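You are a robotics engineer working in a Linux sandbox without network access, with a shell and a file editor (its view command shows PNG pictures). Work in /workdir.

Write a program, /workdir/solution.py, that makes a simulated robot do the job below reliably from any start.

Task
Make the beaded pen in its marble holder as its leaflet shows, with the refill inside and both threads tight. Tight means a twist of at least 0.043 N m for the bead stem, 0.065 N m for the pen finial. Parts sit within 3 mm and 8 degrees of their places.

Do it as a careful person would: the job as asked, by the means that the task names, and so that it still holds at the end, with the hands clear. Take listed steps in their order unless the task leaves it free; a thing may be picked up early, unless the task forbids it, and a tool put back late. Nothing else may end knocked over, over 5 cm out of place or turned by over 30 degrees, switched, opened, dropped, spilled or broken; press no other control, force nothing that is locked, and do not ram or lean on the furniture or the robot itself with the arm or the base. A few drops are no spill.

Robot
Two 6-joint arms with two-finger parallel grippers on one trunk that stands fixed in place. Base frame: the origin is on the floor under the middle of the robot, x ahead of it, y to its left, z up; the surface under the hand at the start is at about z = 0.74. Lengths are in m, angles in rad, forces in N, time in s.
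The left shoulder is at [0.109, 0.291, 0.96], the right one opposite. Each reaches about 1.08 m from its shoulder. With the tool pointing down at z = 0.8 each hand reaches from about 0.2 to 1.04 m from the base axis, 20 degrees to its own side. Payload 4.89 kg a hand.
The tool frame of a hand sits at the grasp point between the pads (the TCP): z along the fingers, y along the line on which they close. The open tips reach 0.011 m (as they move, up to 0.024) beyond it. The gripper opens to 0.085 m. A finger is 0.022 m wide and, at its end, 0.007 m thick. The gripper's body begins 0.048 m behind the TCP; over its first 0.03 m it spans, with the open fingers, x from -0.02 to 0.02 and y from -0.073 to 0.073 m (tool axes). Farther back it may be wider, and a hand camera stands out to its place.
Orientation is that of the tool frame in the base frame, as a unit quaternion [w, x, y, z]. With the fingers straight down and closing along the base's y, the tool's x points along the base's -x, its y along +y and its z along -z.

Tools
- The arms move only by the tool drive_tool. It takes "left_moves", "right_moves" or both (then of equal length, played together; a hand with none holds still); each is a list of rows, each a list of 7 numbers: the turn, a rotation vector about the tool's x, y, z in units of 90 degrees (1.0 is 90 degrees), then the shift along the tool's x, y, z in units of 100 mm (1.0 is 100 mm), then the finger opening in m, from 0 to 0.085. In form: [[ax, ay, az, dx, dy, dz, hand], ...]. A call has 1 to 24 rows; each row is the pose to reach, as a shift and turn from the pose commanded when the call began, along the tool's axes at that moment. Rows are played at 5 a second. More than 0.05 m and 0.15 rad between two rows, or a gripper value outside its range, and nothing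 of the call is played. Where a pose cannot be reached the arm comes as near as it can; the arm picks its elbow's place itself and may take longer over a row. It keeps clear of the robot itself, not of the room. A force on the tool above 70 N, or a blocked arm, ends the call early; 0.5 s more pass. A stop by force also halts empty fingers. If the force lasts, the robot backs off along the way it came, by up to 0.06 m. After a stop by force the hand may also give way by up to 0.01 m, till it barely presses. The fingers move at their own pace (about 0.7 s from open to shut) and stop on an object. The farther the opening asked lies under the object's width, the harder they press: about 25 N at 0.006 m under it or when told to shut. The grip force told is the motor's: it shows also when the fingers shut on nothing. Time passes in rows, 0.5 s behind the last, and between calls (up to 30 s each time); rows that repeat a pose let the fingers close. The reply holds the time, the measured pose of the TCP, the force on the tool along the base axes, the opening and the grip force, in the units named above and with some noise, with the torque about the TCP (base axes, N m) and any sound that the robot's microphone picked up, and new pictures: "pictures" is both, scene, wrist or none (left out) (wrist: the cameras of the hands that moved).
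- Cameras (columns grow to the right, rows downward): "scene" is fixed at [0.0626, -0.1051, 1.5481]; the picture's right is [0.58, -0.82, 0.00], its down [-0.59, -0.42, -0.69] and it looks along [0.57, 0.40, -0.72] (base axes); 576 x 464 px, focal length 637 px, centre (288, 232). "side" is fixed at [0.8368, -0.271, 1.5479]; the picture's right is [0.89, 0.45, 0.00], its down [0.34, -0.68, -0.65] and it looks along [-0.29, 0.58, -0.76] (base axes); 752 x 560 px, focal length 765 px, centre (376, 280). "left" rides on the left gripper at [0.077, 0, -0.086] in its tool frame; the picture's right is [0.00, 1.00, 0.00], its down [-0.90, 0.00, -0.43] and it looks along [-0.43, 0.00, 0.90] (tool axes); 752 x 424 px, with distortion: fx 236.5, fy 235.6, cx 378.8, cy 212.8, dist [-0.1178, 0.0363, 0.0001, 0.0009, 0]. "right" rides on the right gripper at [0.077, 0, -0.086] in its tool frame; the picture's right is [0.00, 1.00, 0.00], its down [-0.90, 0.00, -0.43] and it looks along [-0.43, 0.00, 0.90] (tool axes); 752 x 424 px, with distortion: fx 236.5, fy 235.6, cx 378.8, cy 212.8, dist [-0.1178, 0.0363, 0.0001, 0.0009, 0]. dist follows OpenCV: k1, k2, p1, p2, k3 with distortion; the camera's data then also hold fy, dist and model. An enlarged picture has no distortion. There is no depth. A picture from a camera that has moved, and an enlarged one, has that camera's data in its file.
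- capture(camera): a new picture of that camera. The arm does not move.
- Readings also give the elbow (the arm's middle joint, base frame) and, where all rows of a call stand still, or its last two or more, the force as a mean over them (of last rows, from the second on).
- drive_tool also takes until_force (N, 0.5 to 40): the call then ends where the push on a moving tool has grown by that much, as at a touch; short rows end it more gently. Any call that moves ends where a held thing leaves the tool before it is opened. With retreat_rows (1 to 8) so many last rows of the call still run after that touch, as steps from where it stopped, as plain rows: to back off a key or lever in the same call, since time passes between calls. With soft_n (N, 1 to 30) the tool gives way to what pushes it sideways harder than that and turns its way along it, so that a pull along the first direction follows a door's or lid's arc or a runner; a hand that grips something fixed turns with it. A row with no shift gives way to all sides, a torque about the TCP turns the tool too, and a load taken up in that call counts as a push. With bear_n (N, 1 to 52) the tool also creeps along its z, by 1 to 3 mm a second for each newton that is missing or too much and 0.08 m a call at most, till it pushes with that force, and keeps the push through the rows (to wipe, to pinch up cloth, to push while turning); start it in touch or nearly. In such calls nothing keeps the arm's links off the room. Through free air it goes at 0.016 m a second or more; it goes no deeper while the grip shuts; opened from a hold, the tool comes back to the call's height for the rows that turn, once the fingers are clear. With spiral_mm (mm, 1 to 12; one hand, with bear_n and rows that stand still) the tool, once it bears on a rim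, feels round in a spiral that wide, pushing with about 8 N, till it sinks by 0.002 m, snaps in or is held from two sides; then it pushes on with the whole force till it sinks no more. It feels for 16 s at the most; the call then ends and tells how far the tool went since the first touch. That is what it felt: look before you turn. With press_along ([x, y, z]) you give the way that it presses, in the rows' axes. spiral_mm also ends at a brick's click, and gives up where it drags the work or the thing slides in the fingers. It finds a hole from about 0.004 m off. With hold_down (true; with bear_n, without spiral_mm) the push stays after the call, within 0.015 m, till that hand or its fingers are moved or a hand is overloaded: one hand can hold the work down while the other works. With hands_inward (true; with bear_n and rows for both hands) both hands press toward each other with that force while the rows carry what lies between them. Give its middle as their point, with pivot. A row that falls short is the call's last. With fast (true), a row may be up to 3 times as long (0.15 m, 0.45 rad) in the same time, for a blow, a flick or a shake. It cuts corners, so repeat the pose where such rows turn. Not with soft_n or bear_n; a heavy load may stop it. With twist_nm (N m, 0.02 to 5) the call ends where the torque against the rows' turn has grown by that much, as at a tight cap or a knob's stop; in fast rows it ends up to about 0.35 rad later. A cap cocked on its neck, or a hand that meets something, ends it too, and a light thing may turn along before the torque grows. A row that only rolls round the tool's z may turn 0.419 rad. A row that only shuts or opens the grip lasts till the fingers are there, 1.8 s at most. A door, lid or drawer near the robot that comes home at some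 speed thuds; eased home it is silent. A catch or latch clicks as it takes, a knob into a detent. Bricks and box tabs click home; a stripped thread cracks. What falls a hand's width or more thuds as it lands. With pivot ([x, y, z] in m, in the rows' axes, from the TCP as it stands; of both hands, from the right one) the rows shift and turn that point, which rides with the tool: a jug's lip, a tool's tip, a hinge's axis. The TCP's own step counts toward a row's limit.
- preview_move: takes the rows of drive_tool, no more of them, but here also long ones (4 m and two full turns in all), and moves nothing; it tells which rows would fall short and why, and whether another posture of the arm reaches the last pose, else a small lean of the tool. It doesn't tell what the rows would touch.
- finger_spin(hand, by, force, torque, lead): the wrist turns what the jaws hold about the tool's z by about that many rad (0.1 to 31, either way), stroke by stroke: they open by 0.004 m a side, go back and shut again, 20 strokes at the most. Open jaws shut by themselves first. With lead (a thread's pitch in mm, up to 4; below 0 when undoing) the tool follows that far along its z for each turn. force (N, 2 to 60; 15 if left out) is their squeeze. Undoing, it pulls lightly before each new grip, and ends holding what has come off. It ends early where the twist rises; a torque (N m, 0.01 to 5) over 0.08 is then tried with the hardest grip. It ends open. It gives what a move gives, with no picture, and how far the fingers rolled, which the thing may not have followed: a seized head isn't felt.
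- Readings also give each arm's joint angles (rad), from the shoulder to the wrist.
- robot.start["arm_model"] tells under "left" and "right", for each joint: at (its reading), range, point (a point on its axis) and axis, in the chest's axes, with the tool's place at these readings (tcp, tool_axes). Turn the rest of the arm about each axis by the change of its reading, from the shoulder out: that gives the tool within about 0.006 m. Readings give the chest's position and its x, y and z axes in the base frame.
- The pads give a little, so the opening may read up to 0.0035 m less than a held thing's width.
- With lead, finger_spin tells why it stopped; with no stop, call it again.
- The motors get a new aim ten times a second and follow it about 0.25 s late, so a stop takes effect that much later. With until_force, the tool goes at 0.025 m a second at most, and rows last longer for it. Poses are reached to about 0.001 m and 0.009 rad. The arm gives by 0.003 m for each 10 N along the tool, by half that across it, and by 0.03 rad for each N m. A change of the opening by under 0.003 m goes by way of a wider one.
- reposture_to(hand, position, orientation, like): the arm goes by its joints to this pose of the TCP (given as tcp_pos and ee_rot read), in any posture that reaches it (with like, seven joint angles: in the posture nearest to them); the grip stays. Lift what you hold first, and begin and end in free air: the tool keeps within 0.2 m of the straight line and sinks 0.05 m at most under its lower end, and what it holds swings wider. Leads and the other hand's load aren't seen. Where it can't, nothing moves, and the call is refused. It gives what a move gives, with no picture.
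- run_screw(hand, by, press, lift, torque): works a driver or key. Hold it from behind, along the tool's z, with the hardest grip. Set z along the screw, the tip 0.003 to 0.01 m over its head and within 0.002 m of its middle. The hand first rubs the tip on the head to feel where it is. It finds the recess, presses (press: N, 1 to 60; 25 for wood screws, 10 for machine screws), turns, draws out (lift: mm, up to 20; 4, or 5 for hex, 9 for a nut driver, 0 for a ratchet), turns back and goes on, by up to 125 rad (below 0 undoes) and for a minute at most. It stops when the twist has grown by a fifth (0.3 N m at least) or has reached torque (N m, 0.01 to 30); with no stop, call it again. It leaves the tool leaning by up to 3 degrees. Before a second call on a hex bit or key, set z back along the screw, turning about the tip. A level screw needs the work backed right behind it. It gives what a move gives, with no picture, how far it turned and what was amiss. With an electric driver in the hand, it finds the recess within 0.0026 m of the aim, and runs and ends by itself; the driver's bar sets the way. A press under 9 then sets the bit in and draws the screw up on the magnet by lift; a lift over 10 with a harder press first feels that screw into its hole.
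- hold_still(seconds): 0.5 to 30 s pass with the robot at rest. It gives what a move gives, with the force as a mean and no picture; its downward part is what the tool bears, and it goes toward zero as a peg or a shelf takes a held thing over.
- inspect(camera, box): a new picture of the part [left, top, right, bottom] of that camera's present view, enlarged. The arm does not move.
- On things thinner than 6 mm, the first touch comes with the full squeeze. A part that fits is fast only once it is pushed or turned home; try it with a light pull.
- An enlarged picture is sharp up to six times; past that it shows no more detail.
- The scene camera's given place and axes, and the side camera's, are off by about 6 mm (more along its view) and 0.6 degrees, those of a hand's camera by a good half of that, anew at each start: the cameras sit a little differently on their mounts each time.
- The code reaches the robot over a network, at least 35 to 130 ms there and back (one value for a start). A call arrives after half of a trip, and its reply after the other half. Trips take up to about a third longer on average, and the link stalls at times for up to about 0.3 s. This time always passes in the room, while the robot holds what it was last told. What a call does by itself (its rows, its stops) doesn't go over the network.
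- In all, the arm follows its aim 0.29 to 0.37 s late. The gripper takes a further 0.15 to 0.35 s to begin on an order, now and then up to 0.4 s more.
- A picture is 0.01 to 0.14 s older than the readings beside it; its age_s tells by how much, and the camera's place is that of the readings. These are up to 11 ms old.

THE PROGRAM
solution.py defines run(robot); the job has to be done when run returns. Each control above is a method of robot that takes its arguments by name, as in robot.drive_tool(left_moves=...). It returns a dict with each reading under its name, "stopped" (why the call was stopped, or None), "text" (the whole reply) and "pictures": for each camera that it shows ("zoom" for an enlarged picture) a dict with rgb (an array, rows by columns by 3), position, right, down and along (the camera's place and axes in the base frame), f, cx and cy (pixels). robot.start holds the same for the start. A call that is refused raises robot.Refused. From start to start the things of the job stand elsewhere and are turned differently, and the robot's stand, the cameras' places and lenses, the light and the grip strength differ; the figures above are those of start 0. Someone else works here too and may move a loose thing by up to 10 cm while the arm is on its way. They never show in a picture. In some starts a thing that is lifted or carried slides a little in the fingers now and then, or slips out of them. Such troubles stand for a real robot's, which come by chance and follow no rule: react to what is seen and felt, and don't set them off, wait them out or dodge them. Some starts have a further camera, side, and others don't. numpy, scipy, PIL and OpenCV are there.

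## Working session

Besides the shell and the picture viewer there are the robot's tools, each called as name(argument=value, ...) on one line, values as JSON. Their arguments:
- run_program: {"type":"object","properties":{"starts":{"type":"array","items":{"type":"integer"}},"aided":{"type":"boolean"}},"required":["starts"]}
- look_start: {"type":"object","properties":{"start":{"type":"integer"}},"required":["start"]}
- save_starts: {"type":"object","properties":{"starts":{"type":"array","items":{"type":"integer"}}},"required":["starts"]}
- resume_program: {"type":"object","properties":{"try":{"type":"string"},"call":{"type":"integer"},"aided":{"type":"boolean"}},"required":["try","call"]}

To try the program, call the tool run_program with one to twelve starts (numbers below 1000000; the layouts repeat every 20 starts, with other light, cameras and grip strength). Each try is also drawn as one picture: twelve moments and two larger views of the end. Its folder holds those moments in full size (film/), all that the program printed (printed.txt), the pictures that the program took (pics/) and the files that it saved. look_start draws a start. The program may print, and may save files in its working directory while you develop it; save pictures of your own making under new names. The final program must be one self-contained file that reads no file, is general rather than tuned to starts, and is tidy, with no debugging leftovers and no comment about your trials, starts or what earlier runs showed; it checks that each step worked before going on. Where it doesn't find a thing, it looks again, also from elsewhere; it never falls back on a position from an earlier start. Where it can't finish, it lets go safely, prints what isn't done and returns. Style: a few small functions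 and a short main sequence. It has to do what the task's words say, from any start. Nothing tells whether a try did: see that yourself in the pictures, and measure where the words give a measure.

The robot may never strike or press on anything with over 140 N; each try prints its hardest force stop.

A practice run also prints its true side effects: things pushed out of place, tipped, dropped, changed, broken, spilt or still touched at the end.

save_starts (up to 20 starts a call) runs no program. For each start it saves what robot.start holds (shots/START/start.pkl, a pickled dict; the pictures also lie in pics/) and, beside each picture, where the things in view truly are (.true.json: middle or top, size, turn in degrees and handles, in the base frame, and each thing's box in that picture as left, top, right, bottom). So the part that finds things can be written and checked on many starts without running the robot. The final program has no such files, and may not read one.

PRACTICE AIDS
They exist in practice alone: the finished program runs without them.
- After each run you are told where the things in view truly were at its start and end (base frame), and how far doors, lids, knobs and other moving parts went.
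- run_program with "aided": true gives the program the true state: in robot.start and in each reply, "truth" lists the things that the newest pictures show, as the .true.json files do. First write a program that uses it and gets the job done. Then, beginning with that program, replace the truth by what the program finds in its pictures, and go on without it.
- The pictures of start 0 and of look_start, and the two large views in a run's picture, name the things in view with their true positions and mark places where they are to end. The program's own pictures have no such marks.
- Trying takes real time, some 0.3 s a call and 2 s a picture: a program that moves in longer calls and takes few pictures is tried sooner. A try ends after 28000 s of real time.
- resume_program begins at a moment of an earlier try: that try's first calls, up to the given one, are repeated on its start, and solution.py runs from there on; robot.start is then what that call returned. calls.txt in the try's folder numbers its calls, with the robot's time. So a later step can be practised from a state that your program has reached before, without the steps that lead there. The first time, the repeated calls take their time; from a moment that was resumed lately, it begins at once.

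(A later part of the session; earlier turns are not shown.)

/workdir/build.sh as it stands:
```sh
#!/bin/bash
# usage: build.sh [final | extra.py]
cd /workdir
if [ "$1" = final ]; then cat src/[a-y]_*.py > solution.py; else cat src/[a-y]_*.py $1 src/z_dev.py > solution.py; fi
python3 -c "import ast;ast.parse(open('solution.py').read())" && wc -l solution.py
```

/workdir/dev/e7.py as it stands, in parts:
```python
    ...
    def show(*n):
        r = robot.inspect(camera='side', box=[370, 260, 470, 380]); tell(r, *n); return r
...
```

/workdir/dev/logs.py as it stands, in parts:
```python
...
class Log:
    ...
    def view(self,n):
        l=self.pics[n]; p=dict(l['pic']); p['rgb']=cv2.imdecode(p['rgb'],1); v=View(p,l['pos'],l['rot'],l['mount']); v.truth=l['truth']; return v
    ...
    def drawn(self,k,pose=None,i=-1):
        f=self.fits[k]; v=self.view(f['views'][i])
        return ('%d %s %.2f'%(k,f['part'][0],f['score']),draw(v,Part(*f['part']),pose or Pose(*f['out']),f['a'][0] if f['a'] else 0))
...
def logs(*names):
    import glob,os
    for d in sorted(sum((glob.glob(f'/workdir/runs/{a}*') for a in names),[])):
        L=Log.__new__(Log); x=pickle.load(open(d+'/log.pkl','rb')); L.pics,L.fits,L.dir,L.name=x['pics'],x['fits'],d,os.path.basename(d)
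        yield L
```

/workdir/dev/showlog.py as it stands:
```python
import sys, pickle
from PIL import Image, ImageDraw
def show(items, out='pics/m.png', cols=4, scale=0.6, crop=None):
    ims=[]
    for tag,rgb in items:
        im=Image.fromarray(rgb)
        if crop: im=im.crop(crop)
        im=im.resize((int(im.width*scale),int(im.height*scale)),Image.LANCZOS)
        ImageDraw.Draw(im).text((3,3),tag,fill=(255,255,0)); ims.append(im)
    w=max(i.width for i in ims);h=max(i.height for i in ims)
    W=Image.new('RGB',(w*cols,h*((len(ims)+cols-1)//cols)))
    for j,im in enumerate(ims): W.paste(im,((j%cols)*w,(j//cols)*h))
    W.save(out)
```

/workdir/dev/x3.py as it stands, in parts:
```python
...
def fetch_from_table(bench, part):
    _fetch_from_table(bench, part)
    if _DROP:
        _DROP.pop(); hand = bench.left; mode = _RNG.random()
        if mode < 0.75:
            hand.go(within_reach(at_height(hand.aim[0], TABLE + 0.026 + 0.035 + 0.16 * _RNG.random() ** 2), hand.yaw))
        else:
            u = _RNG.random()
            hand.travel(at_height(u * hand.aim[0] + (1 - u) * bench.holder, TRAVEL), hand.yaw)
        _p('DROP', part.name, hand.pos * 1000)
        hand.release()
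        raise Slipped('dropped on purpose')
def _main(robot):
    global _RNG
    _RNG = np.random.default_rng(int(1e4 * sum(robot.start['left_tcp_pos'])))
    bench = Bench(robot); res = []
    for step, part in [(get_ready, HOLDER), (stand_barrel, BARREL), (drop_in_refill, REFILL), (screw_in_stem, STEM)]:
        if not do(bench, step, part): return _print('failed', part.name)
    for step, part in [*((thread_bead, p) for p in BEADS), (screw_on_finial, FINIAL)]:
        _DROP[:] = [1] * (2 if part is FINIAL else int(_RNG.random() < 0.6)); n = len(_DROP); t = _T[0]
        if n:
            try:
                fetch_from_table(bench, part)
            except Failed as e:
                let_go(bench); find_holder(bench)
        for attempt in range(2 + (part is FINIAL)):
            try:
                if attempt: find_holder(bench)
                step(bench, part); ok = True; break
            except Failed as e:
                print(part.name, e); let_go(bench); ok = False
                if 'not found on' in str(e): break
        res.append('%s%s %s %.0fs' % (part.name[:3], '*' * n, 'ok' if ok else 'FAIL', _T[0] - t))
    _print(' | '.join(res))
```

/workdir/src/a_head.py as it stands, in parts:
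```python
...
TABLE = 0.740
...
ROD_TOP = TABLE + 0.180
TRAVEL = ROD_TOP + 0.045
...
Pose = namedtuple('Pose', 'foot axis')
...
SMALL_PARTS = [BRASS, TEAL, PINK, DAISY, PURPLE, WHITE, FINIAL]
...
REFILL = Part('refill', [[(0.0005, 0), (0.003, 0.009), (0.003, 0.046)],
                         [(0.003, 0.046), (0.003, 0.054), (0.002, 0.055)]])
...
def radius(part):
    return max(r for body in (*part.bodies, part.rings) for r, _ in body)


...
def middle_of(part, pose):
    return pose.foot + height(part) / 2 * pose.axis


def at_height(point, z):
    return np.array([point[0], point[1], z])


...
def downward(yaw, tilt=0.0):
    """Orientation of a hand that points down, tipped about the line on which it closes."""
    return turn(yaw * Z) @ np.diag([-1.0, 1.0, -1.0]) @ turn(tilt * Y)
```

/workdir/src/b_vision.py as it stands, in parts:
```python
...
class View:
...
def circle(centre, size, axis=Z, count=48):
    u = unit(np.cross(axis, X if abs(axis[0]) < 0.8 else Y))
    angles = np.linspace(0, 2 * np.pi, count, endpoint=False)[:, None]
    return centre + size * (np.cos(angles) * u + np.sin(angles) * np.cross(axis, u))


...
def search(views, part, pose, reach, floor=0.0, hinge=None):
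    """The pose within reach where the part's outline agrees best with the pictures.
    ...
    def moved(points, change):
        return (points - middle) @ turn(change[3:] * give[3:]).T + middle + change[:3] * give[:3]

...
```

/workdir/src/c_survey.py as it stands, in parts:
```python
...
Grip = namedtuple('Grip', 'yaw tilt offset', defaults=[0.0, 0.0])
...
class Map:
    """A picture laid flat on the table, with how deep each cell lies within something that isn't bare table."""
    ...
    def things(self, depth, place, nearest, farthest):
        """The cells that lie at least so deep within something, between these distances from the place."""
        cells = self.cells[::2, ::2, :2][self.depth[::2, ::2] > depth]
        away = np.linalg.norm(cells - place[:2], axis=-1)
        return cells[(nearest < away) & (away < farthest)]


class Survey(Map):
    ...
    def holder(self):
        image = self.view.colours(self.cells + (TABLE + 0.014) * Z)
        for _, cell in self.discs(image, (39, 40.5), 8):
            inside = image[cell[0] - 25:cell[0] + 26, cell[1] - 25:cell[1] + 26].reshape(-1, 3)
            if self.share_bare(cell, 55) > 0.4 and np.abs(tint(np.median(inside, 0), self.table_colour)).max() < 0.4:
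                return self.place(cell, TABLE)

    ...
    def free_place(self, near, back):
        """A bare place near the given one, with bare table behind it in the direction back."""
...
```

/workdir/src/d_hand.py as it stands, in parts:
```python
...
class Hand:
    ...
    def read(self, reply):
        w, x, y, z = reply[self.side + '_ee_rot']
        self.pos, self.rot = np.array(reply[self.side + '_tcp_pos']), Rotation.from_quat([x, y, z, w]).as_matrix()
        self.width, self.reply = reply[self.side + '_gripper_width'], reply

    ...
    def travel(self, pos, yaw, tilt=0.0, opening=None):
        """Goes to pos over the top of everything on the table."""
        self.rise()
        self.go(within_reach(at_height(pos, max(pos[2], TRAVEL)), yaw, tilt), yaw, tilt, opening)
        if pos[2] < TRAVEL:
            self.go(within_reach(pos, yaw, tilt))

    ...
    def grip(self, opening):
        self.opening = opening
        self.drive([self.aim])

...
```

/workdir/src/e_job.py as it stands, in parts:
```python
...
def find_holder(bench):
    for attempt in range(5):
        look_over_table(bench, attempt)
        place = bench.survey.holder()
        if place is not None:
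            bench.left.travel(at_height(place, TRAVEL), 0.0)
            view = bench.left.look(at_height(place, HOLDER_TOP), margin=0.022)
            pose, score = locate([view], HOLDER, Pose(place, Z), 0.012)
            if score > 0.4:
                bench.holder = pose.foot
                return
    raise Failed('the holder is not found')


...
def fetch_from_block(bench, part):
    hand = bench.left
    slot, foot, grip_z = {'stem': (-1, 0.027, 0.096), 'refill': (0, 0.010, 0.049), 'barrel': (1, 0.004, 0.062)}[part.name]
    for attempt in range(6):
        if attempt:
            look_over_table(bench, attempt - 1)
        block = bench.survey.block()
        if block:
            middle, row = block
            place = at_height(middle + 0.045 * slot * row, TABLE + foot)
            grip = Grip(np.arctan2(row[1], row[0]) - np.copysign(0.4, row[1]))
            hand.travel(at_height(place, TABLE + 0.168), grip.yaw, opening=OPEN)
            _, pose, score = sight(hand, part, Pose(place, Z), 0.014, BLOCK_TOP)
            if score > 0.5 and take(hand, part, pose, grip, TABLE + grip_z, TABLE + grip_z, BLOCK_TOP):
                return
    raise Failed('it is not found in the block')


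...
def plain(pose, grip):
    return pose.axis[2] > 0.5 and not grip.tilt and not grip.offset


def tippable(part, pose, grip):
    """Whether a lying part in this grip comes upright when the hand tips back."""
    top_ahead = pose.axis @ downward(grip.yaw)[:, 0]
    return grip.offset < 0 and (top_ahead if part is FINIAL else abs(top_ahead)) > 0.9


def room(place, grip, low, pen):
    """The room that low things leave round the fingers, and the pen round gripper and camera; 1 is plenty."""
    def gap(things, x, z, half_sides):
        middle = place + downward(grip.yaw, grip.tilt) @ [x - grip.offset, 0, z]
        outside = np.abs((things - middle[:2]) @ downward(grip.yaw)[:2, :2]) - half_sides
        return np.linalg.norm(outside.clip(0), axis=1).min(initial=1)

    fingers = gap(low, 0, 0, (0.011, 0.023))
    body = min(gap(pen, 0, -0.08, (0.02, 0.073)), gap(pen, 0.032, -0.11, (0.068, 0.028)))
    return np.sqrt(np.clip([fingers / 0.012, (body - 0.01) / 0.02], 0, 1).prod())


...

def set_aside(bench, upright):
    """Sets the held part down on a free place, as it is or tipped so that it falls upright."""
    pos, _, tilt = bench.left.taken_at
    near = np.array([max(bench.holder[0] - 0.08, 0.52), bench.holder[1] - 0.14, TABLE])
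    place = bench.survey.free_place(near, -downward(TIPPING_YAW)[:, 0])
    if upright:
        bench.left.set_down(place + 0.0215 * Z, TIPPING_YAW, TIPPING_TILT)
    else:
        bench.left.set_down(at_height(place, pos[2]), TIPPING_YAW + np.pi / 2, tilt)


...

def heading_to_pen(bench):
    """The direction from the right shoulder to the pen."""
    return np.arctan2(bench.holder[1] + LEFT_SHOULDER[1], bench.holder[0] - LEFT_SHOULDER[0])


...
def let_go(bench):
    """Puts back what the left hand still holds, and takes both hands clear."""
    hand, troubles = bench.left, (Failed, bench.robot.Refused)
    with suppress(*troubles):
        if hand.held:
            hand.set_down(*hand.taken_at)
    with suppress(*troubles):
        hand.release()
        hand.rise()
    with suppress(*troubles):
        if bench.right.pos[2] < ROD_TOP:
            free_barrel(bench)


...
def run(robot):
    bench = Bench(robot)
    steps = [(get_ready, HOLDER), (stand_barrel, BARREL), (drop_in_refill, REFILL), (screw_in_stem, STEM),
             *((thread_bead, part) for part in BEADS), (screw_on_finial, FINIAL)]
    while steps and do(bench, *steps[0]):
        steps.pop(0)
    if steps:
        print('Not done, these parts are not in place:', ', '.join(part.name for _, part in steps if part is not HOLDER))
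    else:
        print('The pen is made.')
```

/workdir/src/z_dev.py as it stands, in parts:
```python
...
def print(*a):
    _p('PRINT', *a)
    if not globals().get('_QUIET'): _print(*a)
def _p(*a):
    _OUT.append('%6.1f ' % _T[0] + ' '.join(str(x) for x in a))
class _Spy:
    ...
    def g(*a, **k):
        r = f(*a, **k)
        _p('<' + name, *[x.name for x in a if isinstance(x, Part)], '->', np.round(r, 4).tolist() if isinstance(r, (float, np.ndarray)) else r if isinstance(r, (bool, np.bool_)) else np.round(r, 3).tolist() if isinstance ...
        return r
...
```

```bash
cd /workdir; awk '/DROP teal/{f=1} /DROP pink/{f=0} f' runs/019_start9/trace.txt | grep -v '^ *[0-9.]* *#' | grep -v 'look_over' | cut -c1-200 | head -40
```

```text
 248.7 DROP teal bead [774.5 199.  964.2]
 250.9 <let_go -> 
 257.5 FIT 37 pic [34] holder score 0.61 moved [0.1 0.7 0. ] foot [735.4 229.5 740. ] top [735.4 229.5 782. ] lean 0.0 truth [0.735, 0.23, 0.761] 0 [0.74, 0.782]
 257.5 <best_grip teal bead -> [2.4, 0.0, 0.0]
 262.4 FIT 38 pic [35] teal bead score 0.88 moved [-1.9 -4.   0. ] foot [773.4 197.8 740. ] top [773.4 197.8 750. ] lean 0.0 truth [0.774, 0.198, 0.745] 0 [0.74, 0.75]
 262.4 <best_grip teal bead -> [2.4, -0.3, -0.007]
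 272.1 FIT 39 pic [36] teal bead score 0.80 moved [0.3 0.3 0. ] foot [773.7 198.1 740. ] top [773.7 198.1 750. ] lean 0.0 truth [0.774, 0.198, 0.745] 0 [0.74, 0.75]
 277.5 <take teal bead -> False
 283.9 <best_grip teal bead -> [2.4, 0.0, 0.0]
 290.4 FIT 40 pic [38] teal bead score 0.88 moved [-2.9 -3.9  0. ] foot [773.9 199.8 740. ] top [773.9 199.8 750. ] lean 0.0 truth [0.774, 0.2, 0.745] 0 [0.74, 0.75]
 290.4 <best_grip teal bead -> [0.0, 0.0, 0.0]
 303.4 <take teal bead -> False
 307.2 <best_grip teal bead -> [2.4, 0.0, 0.0]
 314.0 FIT 41 pic [40] teal bead score 0.88 moved [-3.8 -2.9  0. ] foot [774.  200.3 740. ] top [774.  200.3 750. ] lean 0.0 truth [0.774, 0.2, 0.745] 0 [0.74, 0.75]
 314.0 <best_grip teal bead -> [-0.6, 0.0, 0.0]
 328.1 <take teal bead -> False
 328.1 <best_grip teal bead -> [0.6, 0.0, 0.0]
 332.6 FIT 42 pic [41] teal bead score 0.57 moved [-2.3 -2.1  0. ] foot [642.6 206.1 740. ] top [642.6 206.1 750. ] lean 0.0 truth [0.774, 0.2, 0.745] 0 [0.74, 0.75]
 332.6 LYING score 0.63 middle [640.8 208.8 747.6] heading 2.62
 332.6 <best_grip teal bead -> [0.6, 0.0, 0.0]
 335.7 FIT 43 pic [42] teal bead score 0.89 moved [1.2 1.  0. ] foot [568.1 297.2 740. ] top [568.1 297.2 750. ] lean 0.0 truth [0.774, 0.2, 0.745] 0 [0.74, 0.75]
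 335.7 <best_grip teal bead -> [0.6, 0.0, 0.0]
 337.9 FIT 44 pic [43] teal bead score 0.63 moved [6.3 6.6 0. ] foot [538.1  82.8 740. ] top [538.1  82.8 750. ] lean 0.0 truth [0.774, 0.2, 0.745] 0 [0.74, 0.75]
 337.9 LYING score 0.61 middle [537.6  77.5 747.6] heading -1.31
 341.4 <best_grip teal bead -> [2.4, 0.0, 0.0]
 347.9 FIT 45 pic [45] teal bead score 0.88 moved [1.3 1.7 0. ] foot [773.9 200.  740. ] top [773.9 200.  750. ] lean 0.0 truth [0.774, 0.2, 0.745] 0 [0.74, 0.75]
 347.9 <best_grip teal bead -> [0.6, 0.0, 0.0]
 358.6 <take teal bead -> False
 358.6 <best_grip teal bead -> [-1.2, 0.0, 0.0]
 363.9 FIT 46 pic [46] teal bead score 0.68 moved [ 1.6 -1.   0. ] foot [537.2  80.3 740. ] top [537.2  80.3 750. ] lean 0.0 truth [0.774, 0.2, 0.745] 0 [0.74, 0.75]
 363.9 LYING score 0.67 middle [536.9  78.5 747.6] heading -2.88
 363.9 <best_grip teal bead -> [1.2, 0.0, 0.0]
 370.3 FIT 47 pic [47] teal bead score 0.53 moved [-1.  -0.2  0. ] foot [643.6 206.1 740. ] top [643.6 206.1 750. ] lean 0.0 truth [0.774, 0.2, 0.745] 0 [0.74, 0.75]
 370.3 LYING score 0.58 middle [643.8 209.1 747.6] heading 1.05
 370.3 <best_grip teal bead -> [-1.2, 0.0, 0.0]
 376.6 FIT 48 pic [48] teal bead score 0.88 moved [ 0.3 -0.7  0. ] foot [567.9 296.6 740. ] top [567.9 296.6 750. ] lean 0.0 truth [0.774, 0.2, 0.745] 0 [0.74, 0.75]
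 379.6 <best_grip teal bead -> [1.2, 0.0, 0.0]
 384.1 FIT 49 pic [50] teal bead score 0.53 moved [-1.4 -3.   0. ] foot [642.5 206.2 740. ] top [642.5 206.2 750. ] lean 0.0 truth [0.774, 0.2, 0.745] 0 [0.74, 0.75]
 384.1 LYING score 0.58 middle [644.4 206.5 747.6] heading 0.52
 384.1 <best_grip teal bead -> [-1.2, 0.0, 0.0]
```

```bash
cd /workdir; awk '$1>262 && $1<279' runs/019_start9/trace.txt | cut -c1-170; cat > dev/t2.py <<'EOF'
import sys; sys.path.insert(0,'/workdir/dev')
from logs import *
items=[]
for run,k in (('019_start9',38),('019_start9',40),('019_start14',72),('019_start14',73)):
    L=Log(run); f=L.fits[k]; v=L.view(f['views'][0])
    m=Map(v,f['out'][0],0.00025,160); im=m.image; d=m.depth
    o=im.copy(); o[d>0]=(o[d>0]*0.6+[0,0,100]).astype(np.uint8); o[d>0.002]=(im[d>0.002]*0.5+[120,0,0]).astype(np.uint8)
    items+=[(run,im[::-1,::-1].copy()),('',o[::-1,::-1].copy())]
L=Log('019_start9'); items.append(('low',cv2.resize(L.view(36).rgb,None,fx=.42,fy=.42)))
show(items,cols=4,scale=1)
EOF
python3 dev/t2.py
```

```text
 262.4    #156 drive l 19 [775.5 202.3 964.7] F [1.3, -0.7, 0.5] Tz 0.0 0.0 w 0.03 g 0.0 
 262.4 FIT 38 pic [35] teal bead score 0.88 moved [-1.9 -4.   0. ] foot [773.4 197.8 740. ] top [773.4 197.8 750. ] lean 0.0 truth [0.774, 0.198, 0.745] 0 [0.74, 0.75]
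 262.4 <best_grip teal bead -> [2.4, -0.3, -0.007]
 264.4    #158 drive l 3 [779.2 193.1 964.4] F [-0.7, 0.8, 0.2] Tz 0.0 -0.02 w 0.03 g 0.0 
 272.1    #159 drive l 4 [785.  187.9 793.7] F [-0.4, -0.8, -0.8] Tz 0.0 0.0 w 0.03 g 0.1 
 272.1 FIT 39 pic [36] teal bead score 0.80 moved [0.3 0.3 0. ] foot [773.7 198.1 740. ] top [773.7 198.1 750. ] lean 0.0 truth [0.774, 0.198, 0.745] 0 [0.74, 0.75]
 274.0    #161 drive l 4 [783.8 188.4 768. ] F [-0.1, 0.1, -0.7] Tz 0.02 -0.02 w 0.03 g 0.1 
 275.6    #162 drive l 1 [784.5 187.9 771.6] F [0.3, -1.6, 6.8] Tz -0.02 -0.02 w 0.0002 g 32.5 
 277.5    #163 drive l 1 [784.4 187.9 771.8] F [0.2, 1.1, 1.1] Tz 0.01 0.0 w 0.0297 g 0.2 
 277.5 <take teal bead -> False
```

View /workdir/pics/m.png

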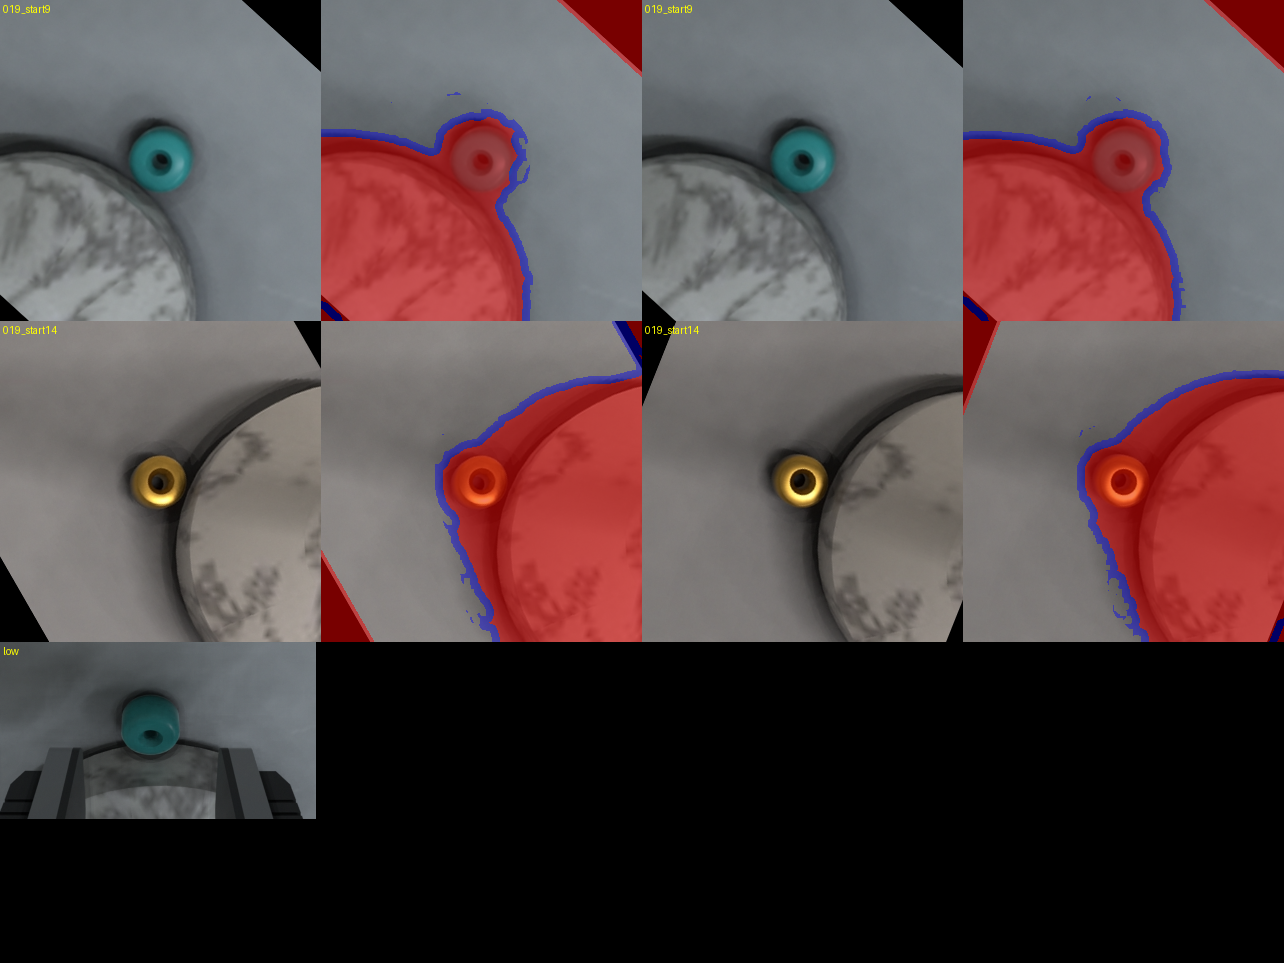

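```bash
cd /workdir; cat > dev/drops.py <<'EOF'
import sys,glob,re
for d in sorted(sum((glob.glob(f'/workdir/runs/{a}*') for a in sys.argv[1:]),[])):
    out=[];on=False;last=''
    for l in open(d+'/trace.txt'):
        if 'DROP' in l: out.append('\n  %s %s z%.0f:'%(l.split()[0],l.split()[2],float(l.strip().strip(']').split()[-1]))); on=True
        if not on: continue
        m=re.search(r'FIT (\d+) pic \S+ (\w+ bead|finial) score (\S+) moved.*foot \[\s*(\S+)\s+(\S+) .*truth \[(\S+), (\S+), (\S+)\] (\S+)',l)
        if m: last='#%s %s t%s'%(m[1],m[3],m[9]) if abs(float(m[4])-1000*float(m[6]))+abs(float(m[5])-1000*float(m[7]))<12 else '#%s ghost'%m[1]; fresh=True
        if 'LYING' in l: last+=' L'+l.split()[3]
        if '<best_grip' in l: g=l.split('->')[1].strip().replace(' ',''); pend=last
        if '<take' in l: out.append('(%s %s %s)'%(pend,g,l.split()[-1][0]))
        if '<set_aside' in l: out.append('aside')
        if '<lower_into' in l:
            out.append('%.0f'%(1000*float(l.split()[-1])))
        if 'PRINT' in l or 'STOP' in l: out.append(l.strip()[:70])
        if 'pen score' in l: pass
        if '<lower_into' in l and float(l.split()[-1])>0.007: on=False
    print(d.split('/')[-1],' '.join(out))
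EOF
python3 dev/drops.py 019 | cut -c1-330; python3 -c "
import pickle;d=pickle.load(open('shots/0/start.pkl','rb'));print([j['range'] for j in d['arm_model']['left']['joints']] if 'joints' in d['arm_model']['left'] else d['arm_model']['left'])" | cut -c1-600
```

```text
019_start13 
  209.4 brass z832: (#33 0.93 t0 [0.0,0.0,0.0] T) 68 
  301.6 pink z805: (#46 0.89 t0 [0.0,0.0,0.0] T) 65 
  463.1 brass z966: (#69 0.93 t0 [0.15,0.0,-0.007] T) aside (#74 0.93 t0 [0.0,0.0,0.0] T) 16 
  581.9 finial z906: (#82 0.68 t0 L0.66 [0.0,0.0,0.0] T) 
  611.2 finial z896: 612.5 PRINT finial dropped on purpose (#85 0.68 t0 L0.66 [0.0,0.0,0.0] T) 2
019_start14 
  220.1 brass z965: (#33 0.93 t0 [0.0,0.0,0.0] T) 68 
  280.2 teal z965: (#41 0.90 t0 [0.0,0.0,0.0] T) 68 
  335.0 pink z808: (#49 0.90 t0 [-0.45,0.0,0.0] T) 66 
  422.0 purple z956: (#62 0.89 t0 [-0.75,0.0,0.0] T) 36 
  758.3 finial z965: (#101 0.66 t0 L0.66 [0.0,0.0,0.0] T) 
  785.2 finial z886: 786.4 PRINT finial dropped on purpose (#104 0.66 t0 L0.66 [0.0,0.0,0.0] T) 872.4 PRINT finial the pen is not found (#113 0.62 t87 L0.74 [0.0,-0.3,-0.007] F) (#115 0.70 t90 L0.72 [-1.05,0.0,0.0] T) 990.8 PRINT finial the pen is not found
019_start16 
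  272.6 teal z805: (#40 0.89 t0 [2.1,0.0,0.0] T) 68 
  375.4 daisy z965: (#63 ghost L0.60 [-1.571,0.0,-0.007] F) (#70 ghost L0.60 [1.571,0.0,-0.007] F) (#77 ghost L0.62 [0.0,0.0,0.0] F) 591.5 PRINT daisy bead it is not found on the table (#83 0.88 t0 [0.0,0.0,0.0] T) 52 
  723.1 finial z803: (#102 0.86 t0 [1.05,0.0,0.0] T) 
  753.2 finial z864: 754.8 PRINT finial dropped on purpose (#105 0.86 t0 [1.05,0.0,0.0] T) 2
019_start2 
  216.2 brass z889: (#33 0.91 t0 [0.0,0.0,0.0] T) 67 
  308.1 pink z819: (#46 0.88 t0 [0.0,0.0,0.0] T) 66 
  367.0 daisy z803: (#54 0.86 t0 [0.0,0.0,0.0] T) 53 
  426.9 purple z964: (#62 0.84 t180 [1.5,0.0,0.0] T) 37 
  545.0 brass z829: (#79 0.91 t0 [0.9,0.0,0.0] T) 14 
  608.1 finial z858: (#87 0.65 t0 L0.63 [0.0,0.0,0.0] T) 
  638.3 finial z861: 640.0 PRINT finial dropped on purpose (#90 0.67 t0 L0.61 [0.0,0.0,0.0] T) 2
019_start5 
  208.2 brass z851: (#33 0.91 t180 [0.0,0.0,0.0] T) 67 
  301.7 pink z964: (#46 0.88 t0 [0.0,0.0,0.0] T) 66 
  360.6 daisy z808: (#54 0.86 t0 [0.0,0.0,0.0] T) 53 
  417.0 purple z813: (#62 0.88 t0 [0.0,0.0,0.0] T) 38 
  536.5 finial z833: (#80 0.63 t0 L0.67 [0.0,0.0,0.0] T) 
  566.8 finial z813: 568.1 PRINT finial dropped on purpose (#83 0.72 t0 L0.67 [0.0,0.0,0.0] T) 2
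019_start9 
  248.7 teal z964: (#38 0.88 t0 [2.4,-0.3,-0.007] F) (#40 0.88 t0 [0.0,0.0,0.0] F) (#41 0.88 t0 [-0.6,0.0,0.0] F) (#45 0.88 t0 [0.6,0.0,0.0] F) (#53 0.87 t0 [-1.2,0.0,0.0] F) (#58 0.88 t0 [1.2,0.0,0.0] F) (#62 0.88 t0 [-1.8,0.0,0.0] F) 508.8 PRINT teal bead it is not found on the table (#66 0.88 t0 [0.0,0.0,0.0] T) 
  528.6 pink z802: (#69 0.88 t0 [0.0,0.0,0.0] T) 68 
  619.6 purple z836: (#82 0.88 t0 [-0.3,0.0,0.0] T) 47 
  710.4 brass z831: (#95 0.92 t180 [0.15,0.0,0.0] T) 25 
  771.0 finial z965: (#103 0.83 t0 [0.3,-0.3,-0.007] T) aside (#105 0.67 t0 L0.65 [0.0,0.0,0.0] T) 
  834.2 finial z965: 835.5 PRINT finial dropped on purpose (#108 0.65 t0 L0.66 [0.0,0.0,0.0] T) 3
{'at': [-0.3625, 0.21817, 0.0, 1.68861, 1.90677, 1.5708, -0.36268], 'range': [[-2.96706, 2.96706], [-1.65806, 1.95477], [0.0, 0.0], [0.03491, 2.86234], [-1.15192, 4.76475], [-2.96706, 2.96706], [-3.05433, 3.05433]], 'point': [[0.06, 0.42, 0.0], [0.1089, 0.291, 0.0], [0.1089, 0.291, 0.0], [0.1485, 0.4461, 0.4149], [0.4945, 0.5773, 0.2857], [0.5395, 0.4585, 0.2857], [0.633, 0.494, 0.1857]], 'axis': [[0.0, 0.0, -1.0], [-0.3546, 0.935, 0.0], [0.0, 0.0, 0.0], [-0.3546, 0.935, 0.0], [0.3546, -0.935, 0.0], [0.935, 0.3546, 0.0], [0.0, 0.0, 1.0]], 'slides': [False, False, False, False, False, False, Fa
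```

```bash
cd /workdir; python3 - <<'EOF'
def sub(path, old, new):
    s=open(path).read(); assert s.count(old)==1, (path, old, s.count(old)); open(path,'w').write(s.replace(old,new))
e='src/e_job.py'
s=open(e).read()
i=s.index('def room('); j=s.index('def set_aside(')
s=s[:i]+'''def room(place, grip, things, box):
    """How far the things stay from a box of the hand (its x, z and half sides); below 0, they reach into it."""
    middle = place + downward(grip.yaw, grip.tilt) @ [box[0] - grip.offset, 0, box[1]]
    outside = np.abs((things - middle[:2]) @ downward(grip.yaw)[:2, :2]) - box[2:]
    return np.linalg.norm(outside.clip(0), axis=1).min(initial=0.02) - 5e-6 * (outside < 0).all(1).sum()


def best_grip(bench, part, pose, view=None):
    """The grip with most room, unlike those that have missed; one that saves work later is preferred."""
    place, heading, pen = middle_of(part, pose), np.arctan2(pose.axis[1], pose.axis[0]), bench.holder[None, :2]
    low = circle(bench.holder, 0.04, count=240)[:, :2]
    if view:
        seen = Map(view, place, 0.00025, 160).things(0.002, place, radius(part) + 0.007, 0.04)
        low = np.r_[low, seen[cdist(seen, pen)[:, 0] > 0.052]]

    def merit(grip):
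        fingers = 1e3 * room(place, grip, low, (0, 0, 0.011, 0.023))
        body = 1e3 * min(room(place, grip, pen, box) for box in ((0, -0.08, 0.02, 0.073), (0.03, -0.12, 0.07, 0.028)))
        handy = plain(pose, grip) or tippable(part, pose, grip)
        missed = sum(abs(grip.yaw - miss.yaw) < 0.5 and grip.offset == miss.offset for miss in bench.misses)
        return (min(fingers, 3) + 0.1 * min(fingers, 12) + 0.1 * body - 100 * (body < 12)
                + 2.5 * handy - 4 * missed - 0.15 * abs(grip.yaw) + 4 * grip.tilt)

    yaws = np.linspace(-2.4, 2.4, 33) if pose.axis[2] > 0.5 else heading + np.pi / 2 * np.arange(-3, 4)
    return max((Grip(yaw, tilt, offset) for yaw in yaws if abs(yaw) < 2.45
                for tilt in (0.0, -0.12) for offset in (0.0, -0.007, 0.007)), key=merit)


'''+s[j:]
open(e,'w').write(s)
EOF
cat > dev/tgrip.py <<'EOF'
import sys; sys.path.insert(0,'/workdir/dev')
from logs import *
class B: pass
P={p.name:p for p in SMALL_PARTS}
_room=room
def room(place,g,things,box):
    r=_room(place,g,things,box); R.setdefault(g,[]).append(r*1000); return r
import logs as _l; _l.room=room
for L in logs(*sys.argv[1:]):
    b=B(); b.misses=[]
    b.holder=np.array([f for f in L.fits if f['part'][0]=='holder'][-1]['out'][0])
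    out=[];seen=[]
    for f in L.fits:
        if f['reach']==0.014 and f['part'][0] in P and f['score']>0.6:
            part=P[f['part'][0]]; pose=Pose(*f['out'])
            if any(np.linalg.norm(pose.foot-x)<0.003 for x in seen): continue
            seen.append(pose.foot); R={}
            g0=best_grip(b,part,Pose(*f['guess'])); R={}; g=best_grip(b,part,pose,L.view(f['views'][0]))
            if R[g][0]<11 or g0.yaw!=g.yaw or not plain(pose,g): out.append('%s(%.0f) %.1f%s%s %.0f/%.0f'%(part.name[:2],1000*np.linalg.norm(pose.foot-b.holder),g0.yaw,'' if g0.yaw==g.yaw else '>%.1f'%g.yaw,'' if plain(pose,g) else '!!%s'%(g[1:],),R[g][0],min(R[g][1:])))
    print(L.name,'|'.join(out))
EOF
time python3 dev/tgrip.py 015_start4 016 017 019_start9 019_start14
```

```text
015_start4 br(173) 0.0>0.6 12/20
016_start10 da(86) -0.1>1.2 4/20|fi(74) 0.9>0.8 14/20
016_start11 
016_start2 wh(93) 0.0>0.1 20/20
016_start5 wh(150) 0.0>-0.9 12/20
016_start6 pi(258) 0.0>1.2 4/20|da(172) 0.0>1.2 6/20|wh(237) 0.0>-1.5 9/20
016_start7 pu(240) 0.0>-0.1 13/20|wh(284) 0.0>-0.1 14/20
016_start8 
016_start9 br(104) 0.0>0.1 12/20
017_start12 te(117) 0.0>-2.4 2/20|br(102) 0.0>-0.3 11/20
017_start13 br(68) 0.8 5/19
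017_start14 br(108) 0.0>-1.8 11/20|pi(116) -0.3>-0.4 20/20|pu(80) -0.4>1.0 4/20
017_start15 da(140) 0.0>0.8 12/20
017_start16 br(212) 0.0>0.6 12/20|da(182) 0.0>0.8 14/20
017_start17 
017_start18 br(125) 0.0>-0.3 13/20
017_start19 br(153) 0.0>-1.5 11/20|da(86) 0.1>-0.9 14/20
017_start20 
017_start21 wh(117) 0.1>-0.3 12/20
017_start22 wh(74) 0.0!!(0.0, -0.007) 8/20
017_start23 
019_start14 br(96) 0.0>-1.8 12/20|br(36) -1.9!!(-0.12, -0.007) -0/17|br(159) 0.0>-0.1 4/20|fi(61) -1.2 10/20
019_start9 te(50) 2.4!!(0.0, -0.007) 6/17|te(246) 0.0>0.8 3/20|te(104) 0.0>0.1 12/20|fi(54) 0.1 3/14
real	0m50.304s
user	0m48.218s
sys	0m0.884s
```

```bash
cd /workdir; cat > dev/tfh.py <<'EOF'
import sys; sys.path.insert(0,'/workdir/dev')
from logs import *
items=[]
for L in logs(*sys.argv[1:]):
    out=[]
    for k,f in enumerate(L.fits):
        if f['by']=='find_holder':
            T=[t for t in L.pics[f['views'][0]]['truth'] if 'holder' in t['name']]
            if not T: continue
            e=(f['out'][0][:2]-T[0]['centre'][:2])*1000; g=(f['guess'][0][:2]-T[0]['centre'][:2])*1000
            out.append('%.2f g%.0f e%.0f'%(f['score'],np.linalg.norm(g),np.linalg.norm(e)))
            if np.linalg.norm(e)>2 and len(items)<8: items.append(L.drawn(k))
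    print(L.name,' | '.join(out))
if items: show(items,cols=4,scale=0.42)
EOF
python3 dev/tfh.py 019
```

```text
019_start13 0.83 g1 e1 | 0.62 g1 e1 | 0.63 g2 e1 | 0.64 g1 e1 | 0.65 g1 e0 | 0.66 g1 e0
019_start14 0.82 g5 e4 | 0.64 g0 e0 | 0.57 g1 e1 | 0.64 g1 e0 | 0.63 g1 e0 | 0.60 g1 e0 | 0.57 g0 e1 | 0.42 g22 e14 | 0.51 g20 e14 | 0.62 g1 e0 | 0.47 g18 e14 | 0.47 g18 e14
019_start16 0.76 g7 e3 | 0.64 g1 e1 | 0.60 g1 e0 | 0.62 g1 e1 | 0.61 g1 e1
019_start2 0.80 g4 e3 | 0.63 g0 e0 | 0.64 g0 e0 | 0.64 g2 e0 | 0.55 g1 e1 | 0.59 g1 e0 | 0.59 g0 e0 | 0.59 g1 e0
019_start5 0.82 g2 e2 | 0.62 g0 e0 | 0.60 g1 e1 | 0.61 g1 e0 | 0.60 g0 e1 | 0.62 g1 e0 | 0.64 g0 e0
019_start9 0.79 g4 e3 | 0.61 g1 e1 | 0.60 g1 e1 | 0.59 g0 e1 | 0.61 g1 e0 | 0.61 g1 e1 | 0.58 g1 e0
```

View /workdir/pics/m.png

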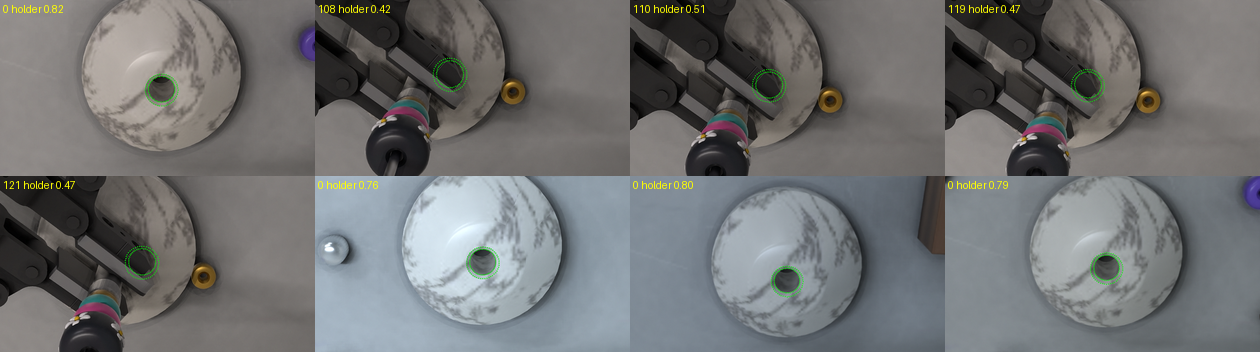

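```bash
cd /workdir; python3 - <<'EOF'
def sub(path, old, new):
    s=open(path).read(); assert s.count(old)==1, (path, old, s.count(old)); open(path,'w').write(s.replace(old,new))
e='src/e_job.py'
sub(e,"(body < 12)","(body < 14)")
sub(e,"            if score > 0.4:\n                bench.holder = pose.foot","            if score > 0.48:\n                bench.holder = pose.foot")
sub(e,'''        if attempt:
            find_holder(bench)
        top, views''','''        if attempt and not at_pen(bench.right):
            find_holder(bench)
        top, views''')
sub(e,"        if bench.right.pos[2] < ROD_TOP:\n","        if at_pen(bench.right):\n")
sub(e,'''def heading_to_pen(bench):''','''def at_pen(right_hand):
    return right_hand.pos[2] < ROD_TOP


def heading_to_pen(bench):''')
x='dev/x3.py'
s=open(x).read()
i=s.index("        if mode < 0.75:"); j=s.index("        _p('DROP'")
s=s[:i]+'''        if mode < 0.45:
            near = np.array([max(bench.holder[0] - 0.08, 0.52), bench.holder[1] - 0.14, TABLE])
            place = bench.survey.free_place(near, -downward(-2.0)[:, 0])
            hand.travel(at_height(place, TABLE + 0.05), _RNG.uniform(-2.4, -1.2), _RNG.uniform(0.8, 1.0))
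        elif mode < 0.65:
            a = _RNG.uniform(-2.2, 2.2)
            hand.travel(at_height(bench.holder + _RNG.uniform(0.02, 0.05) * downward(a)[:, 0], TRAVEL), a, _RNG.uniform(-0.4, 0))
        else:
            a = _RNG.uniform(-1.5, 1.5)
            hand.travel(at_height(hand.aim[0], TRAVEL), a, -0.6)
'''+s[j:]
s=s.replace("int(_RNG.random() < 0.6)","int(_RNG.random() < 0.8)").replace("(drop_in_refill, REFILL), ","")
open(x,'w').write(s)
EOF
./build.sh dev/x3.py
```

```text
1155 solution.py
```

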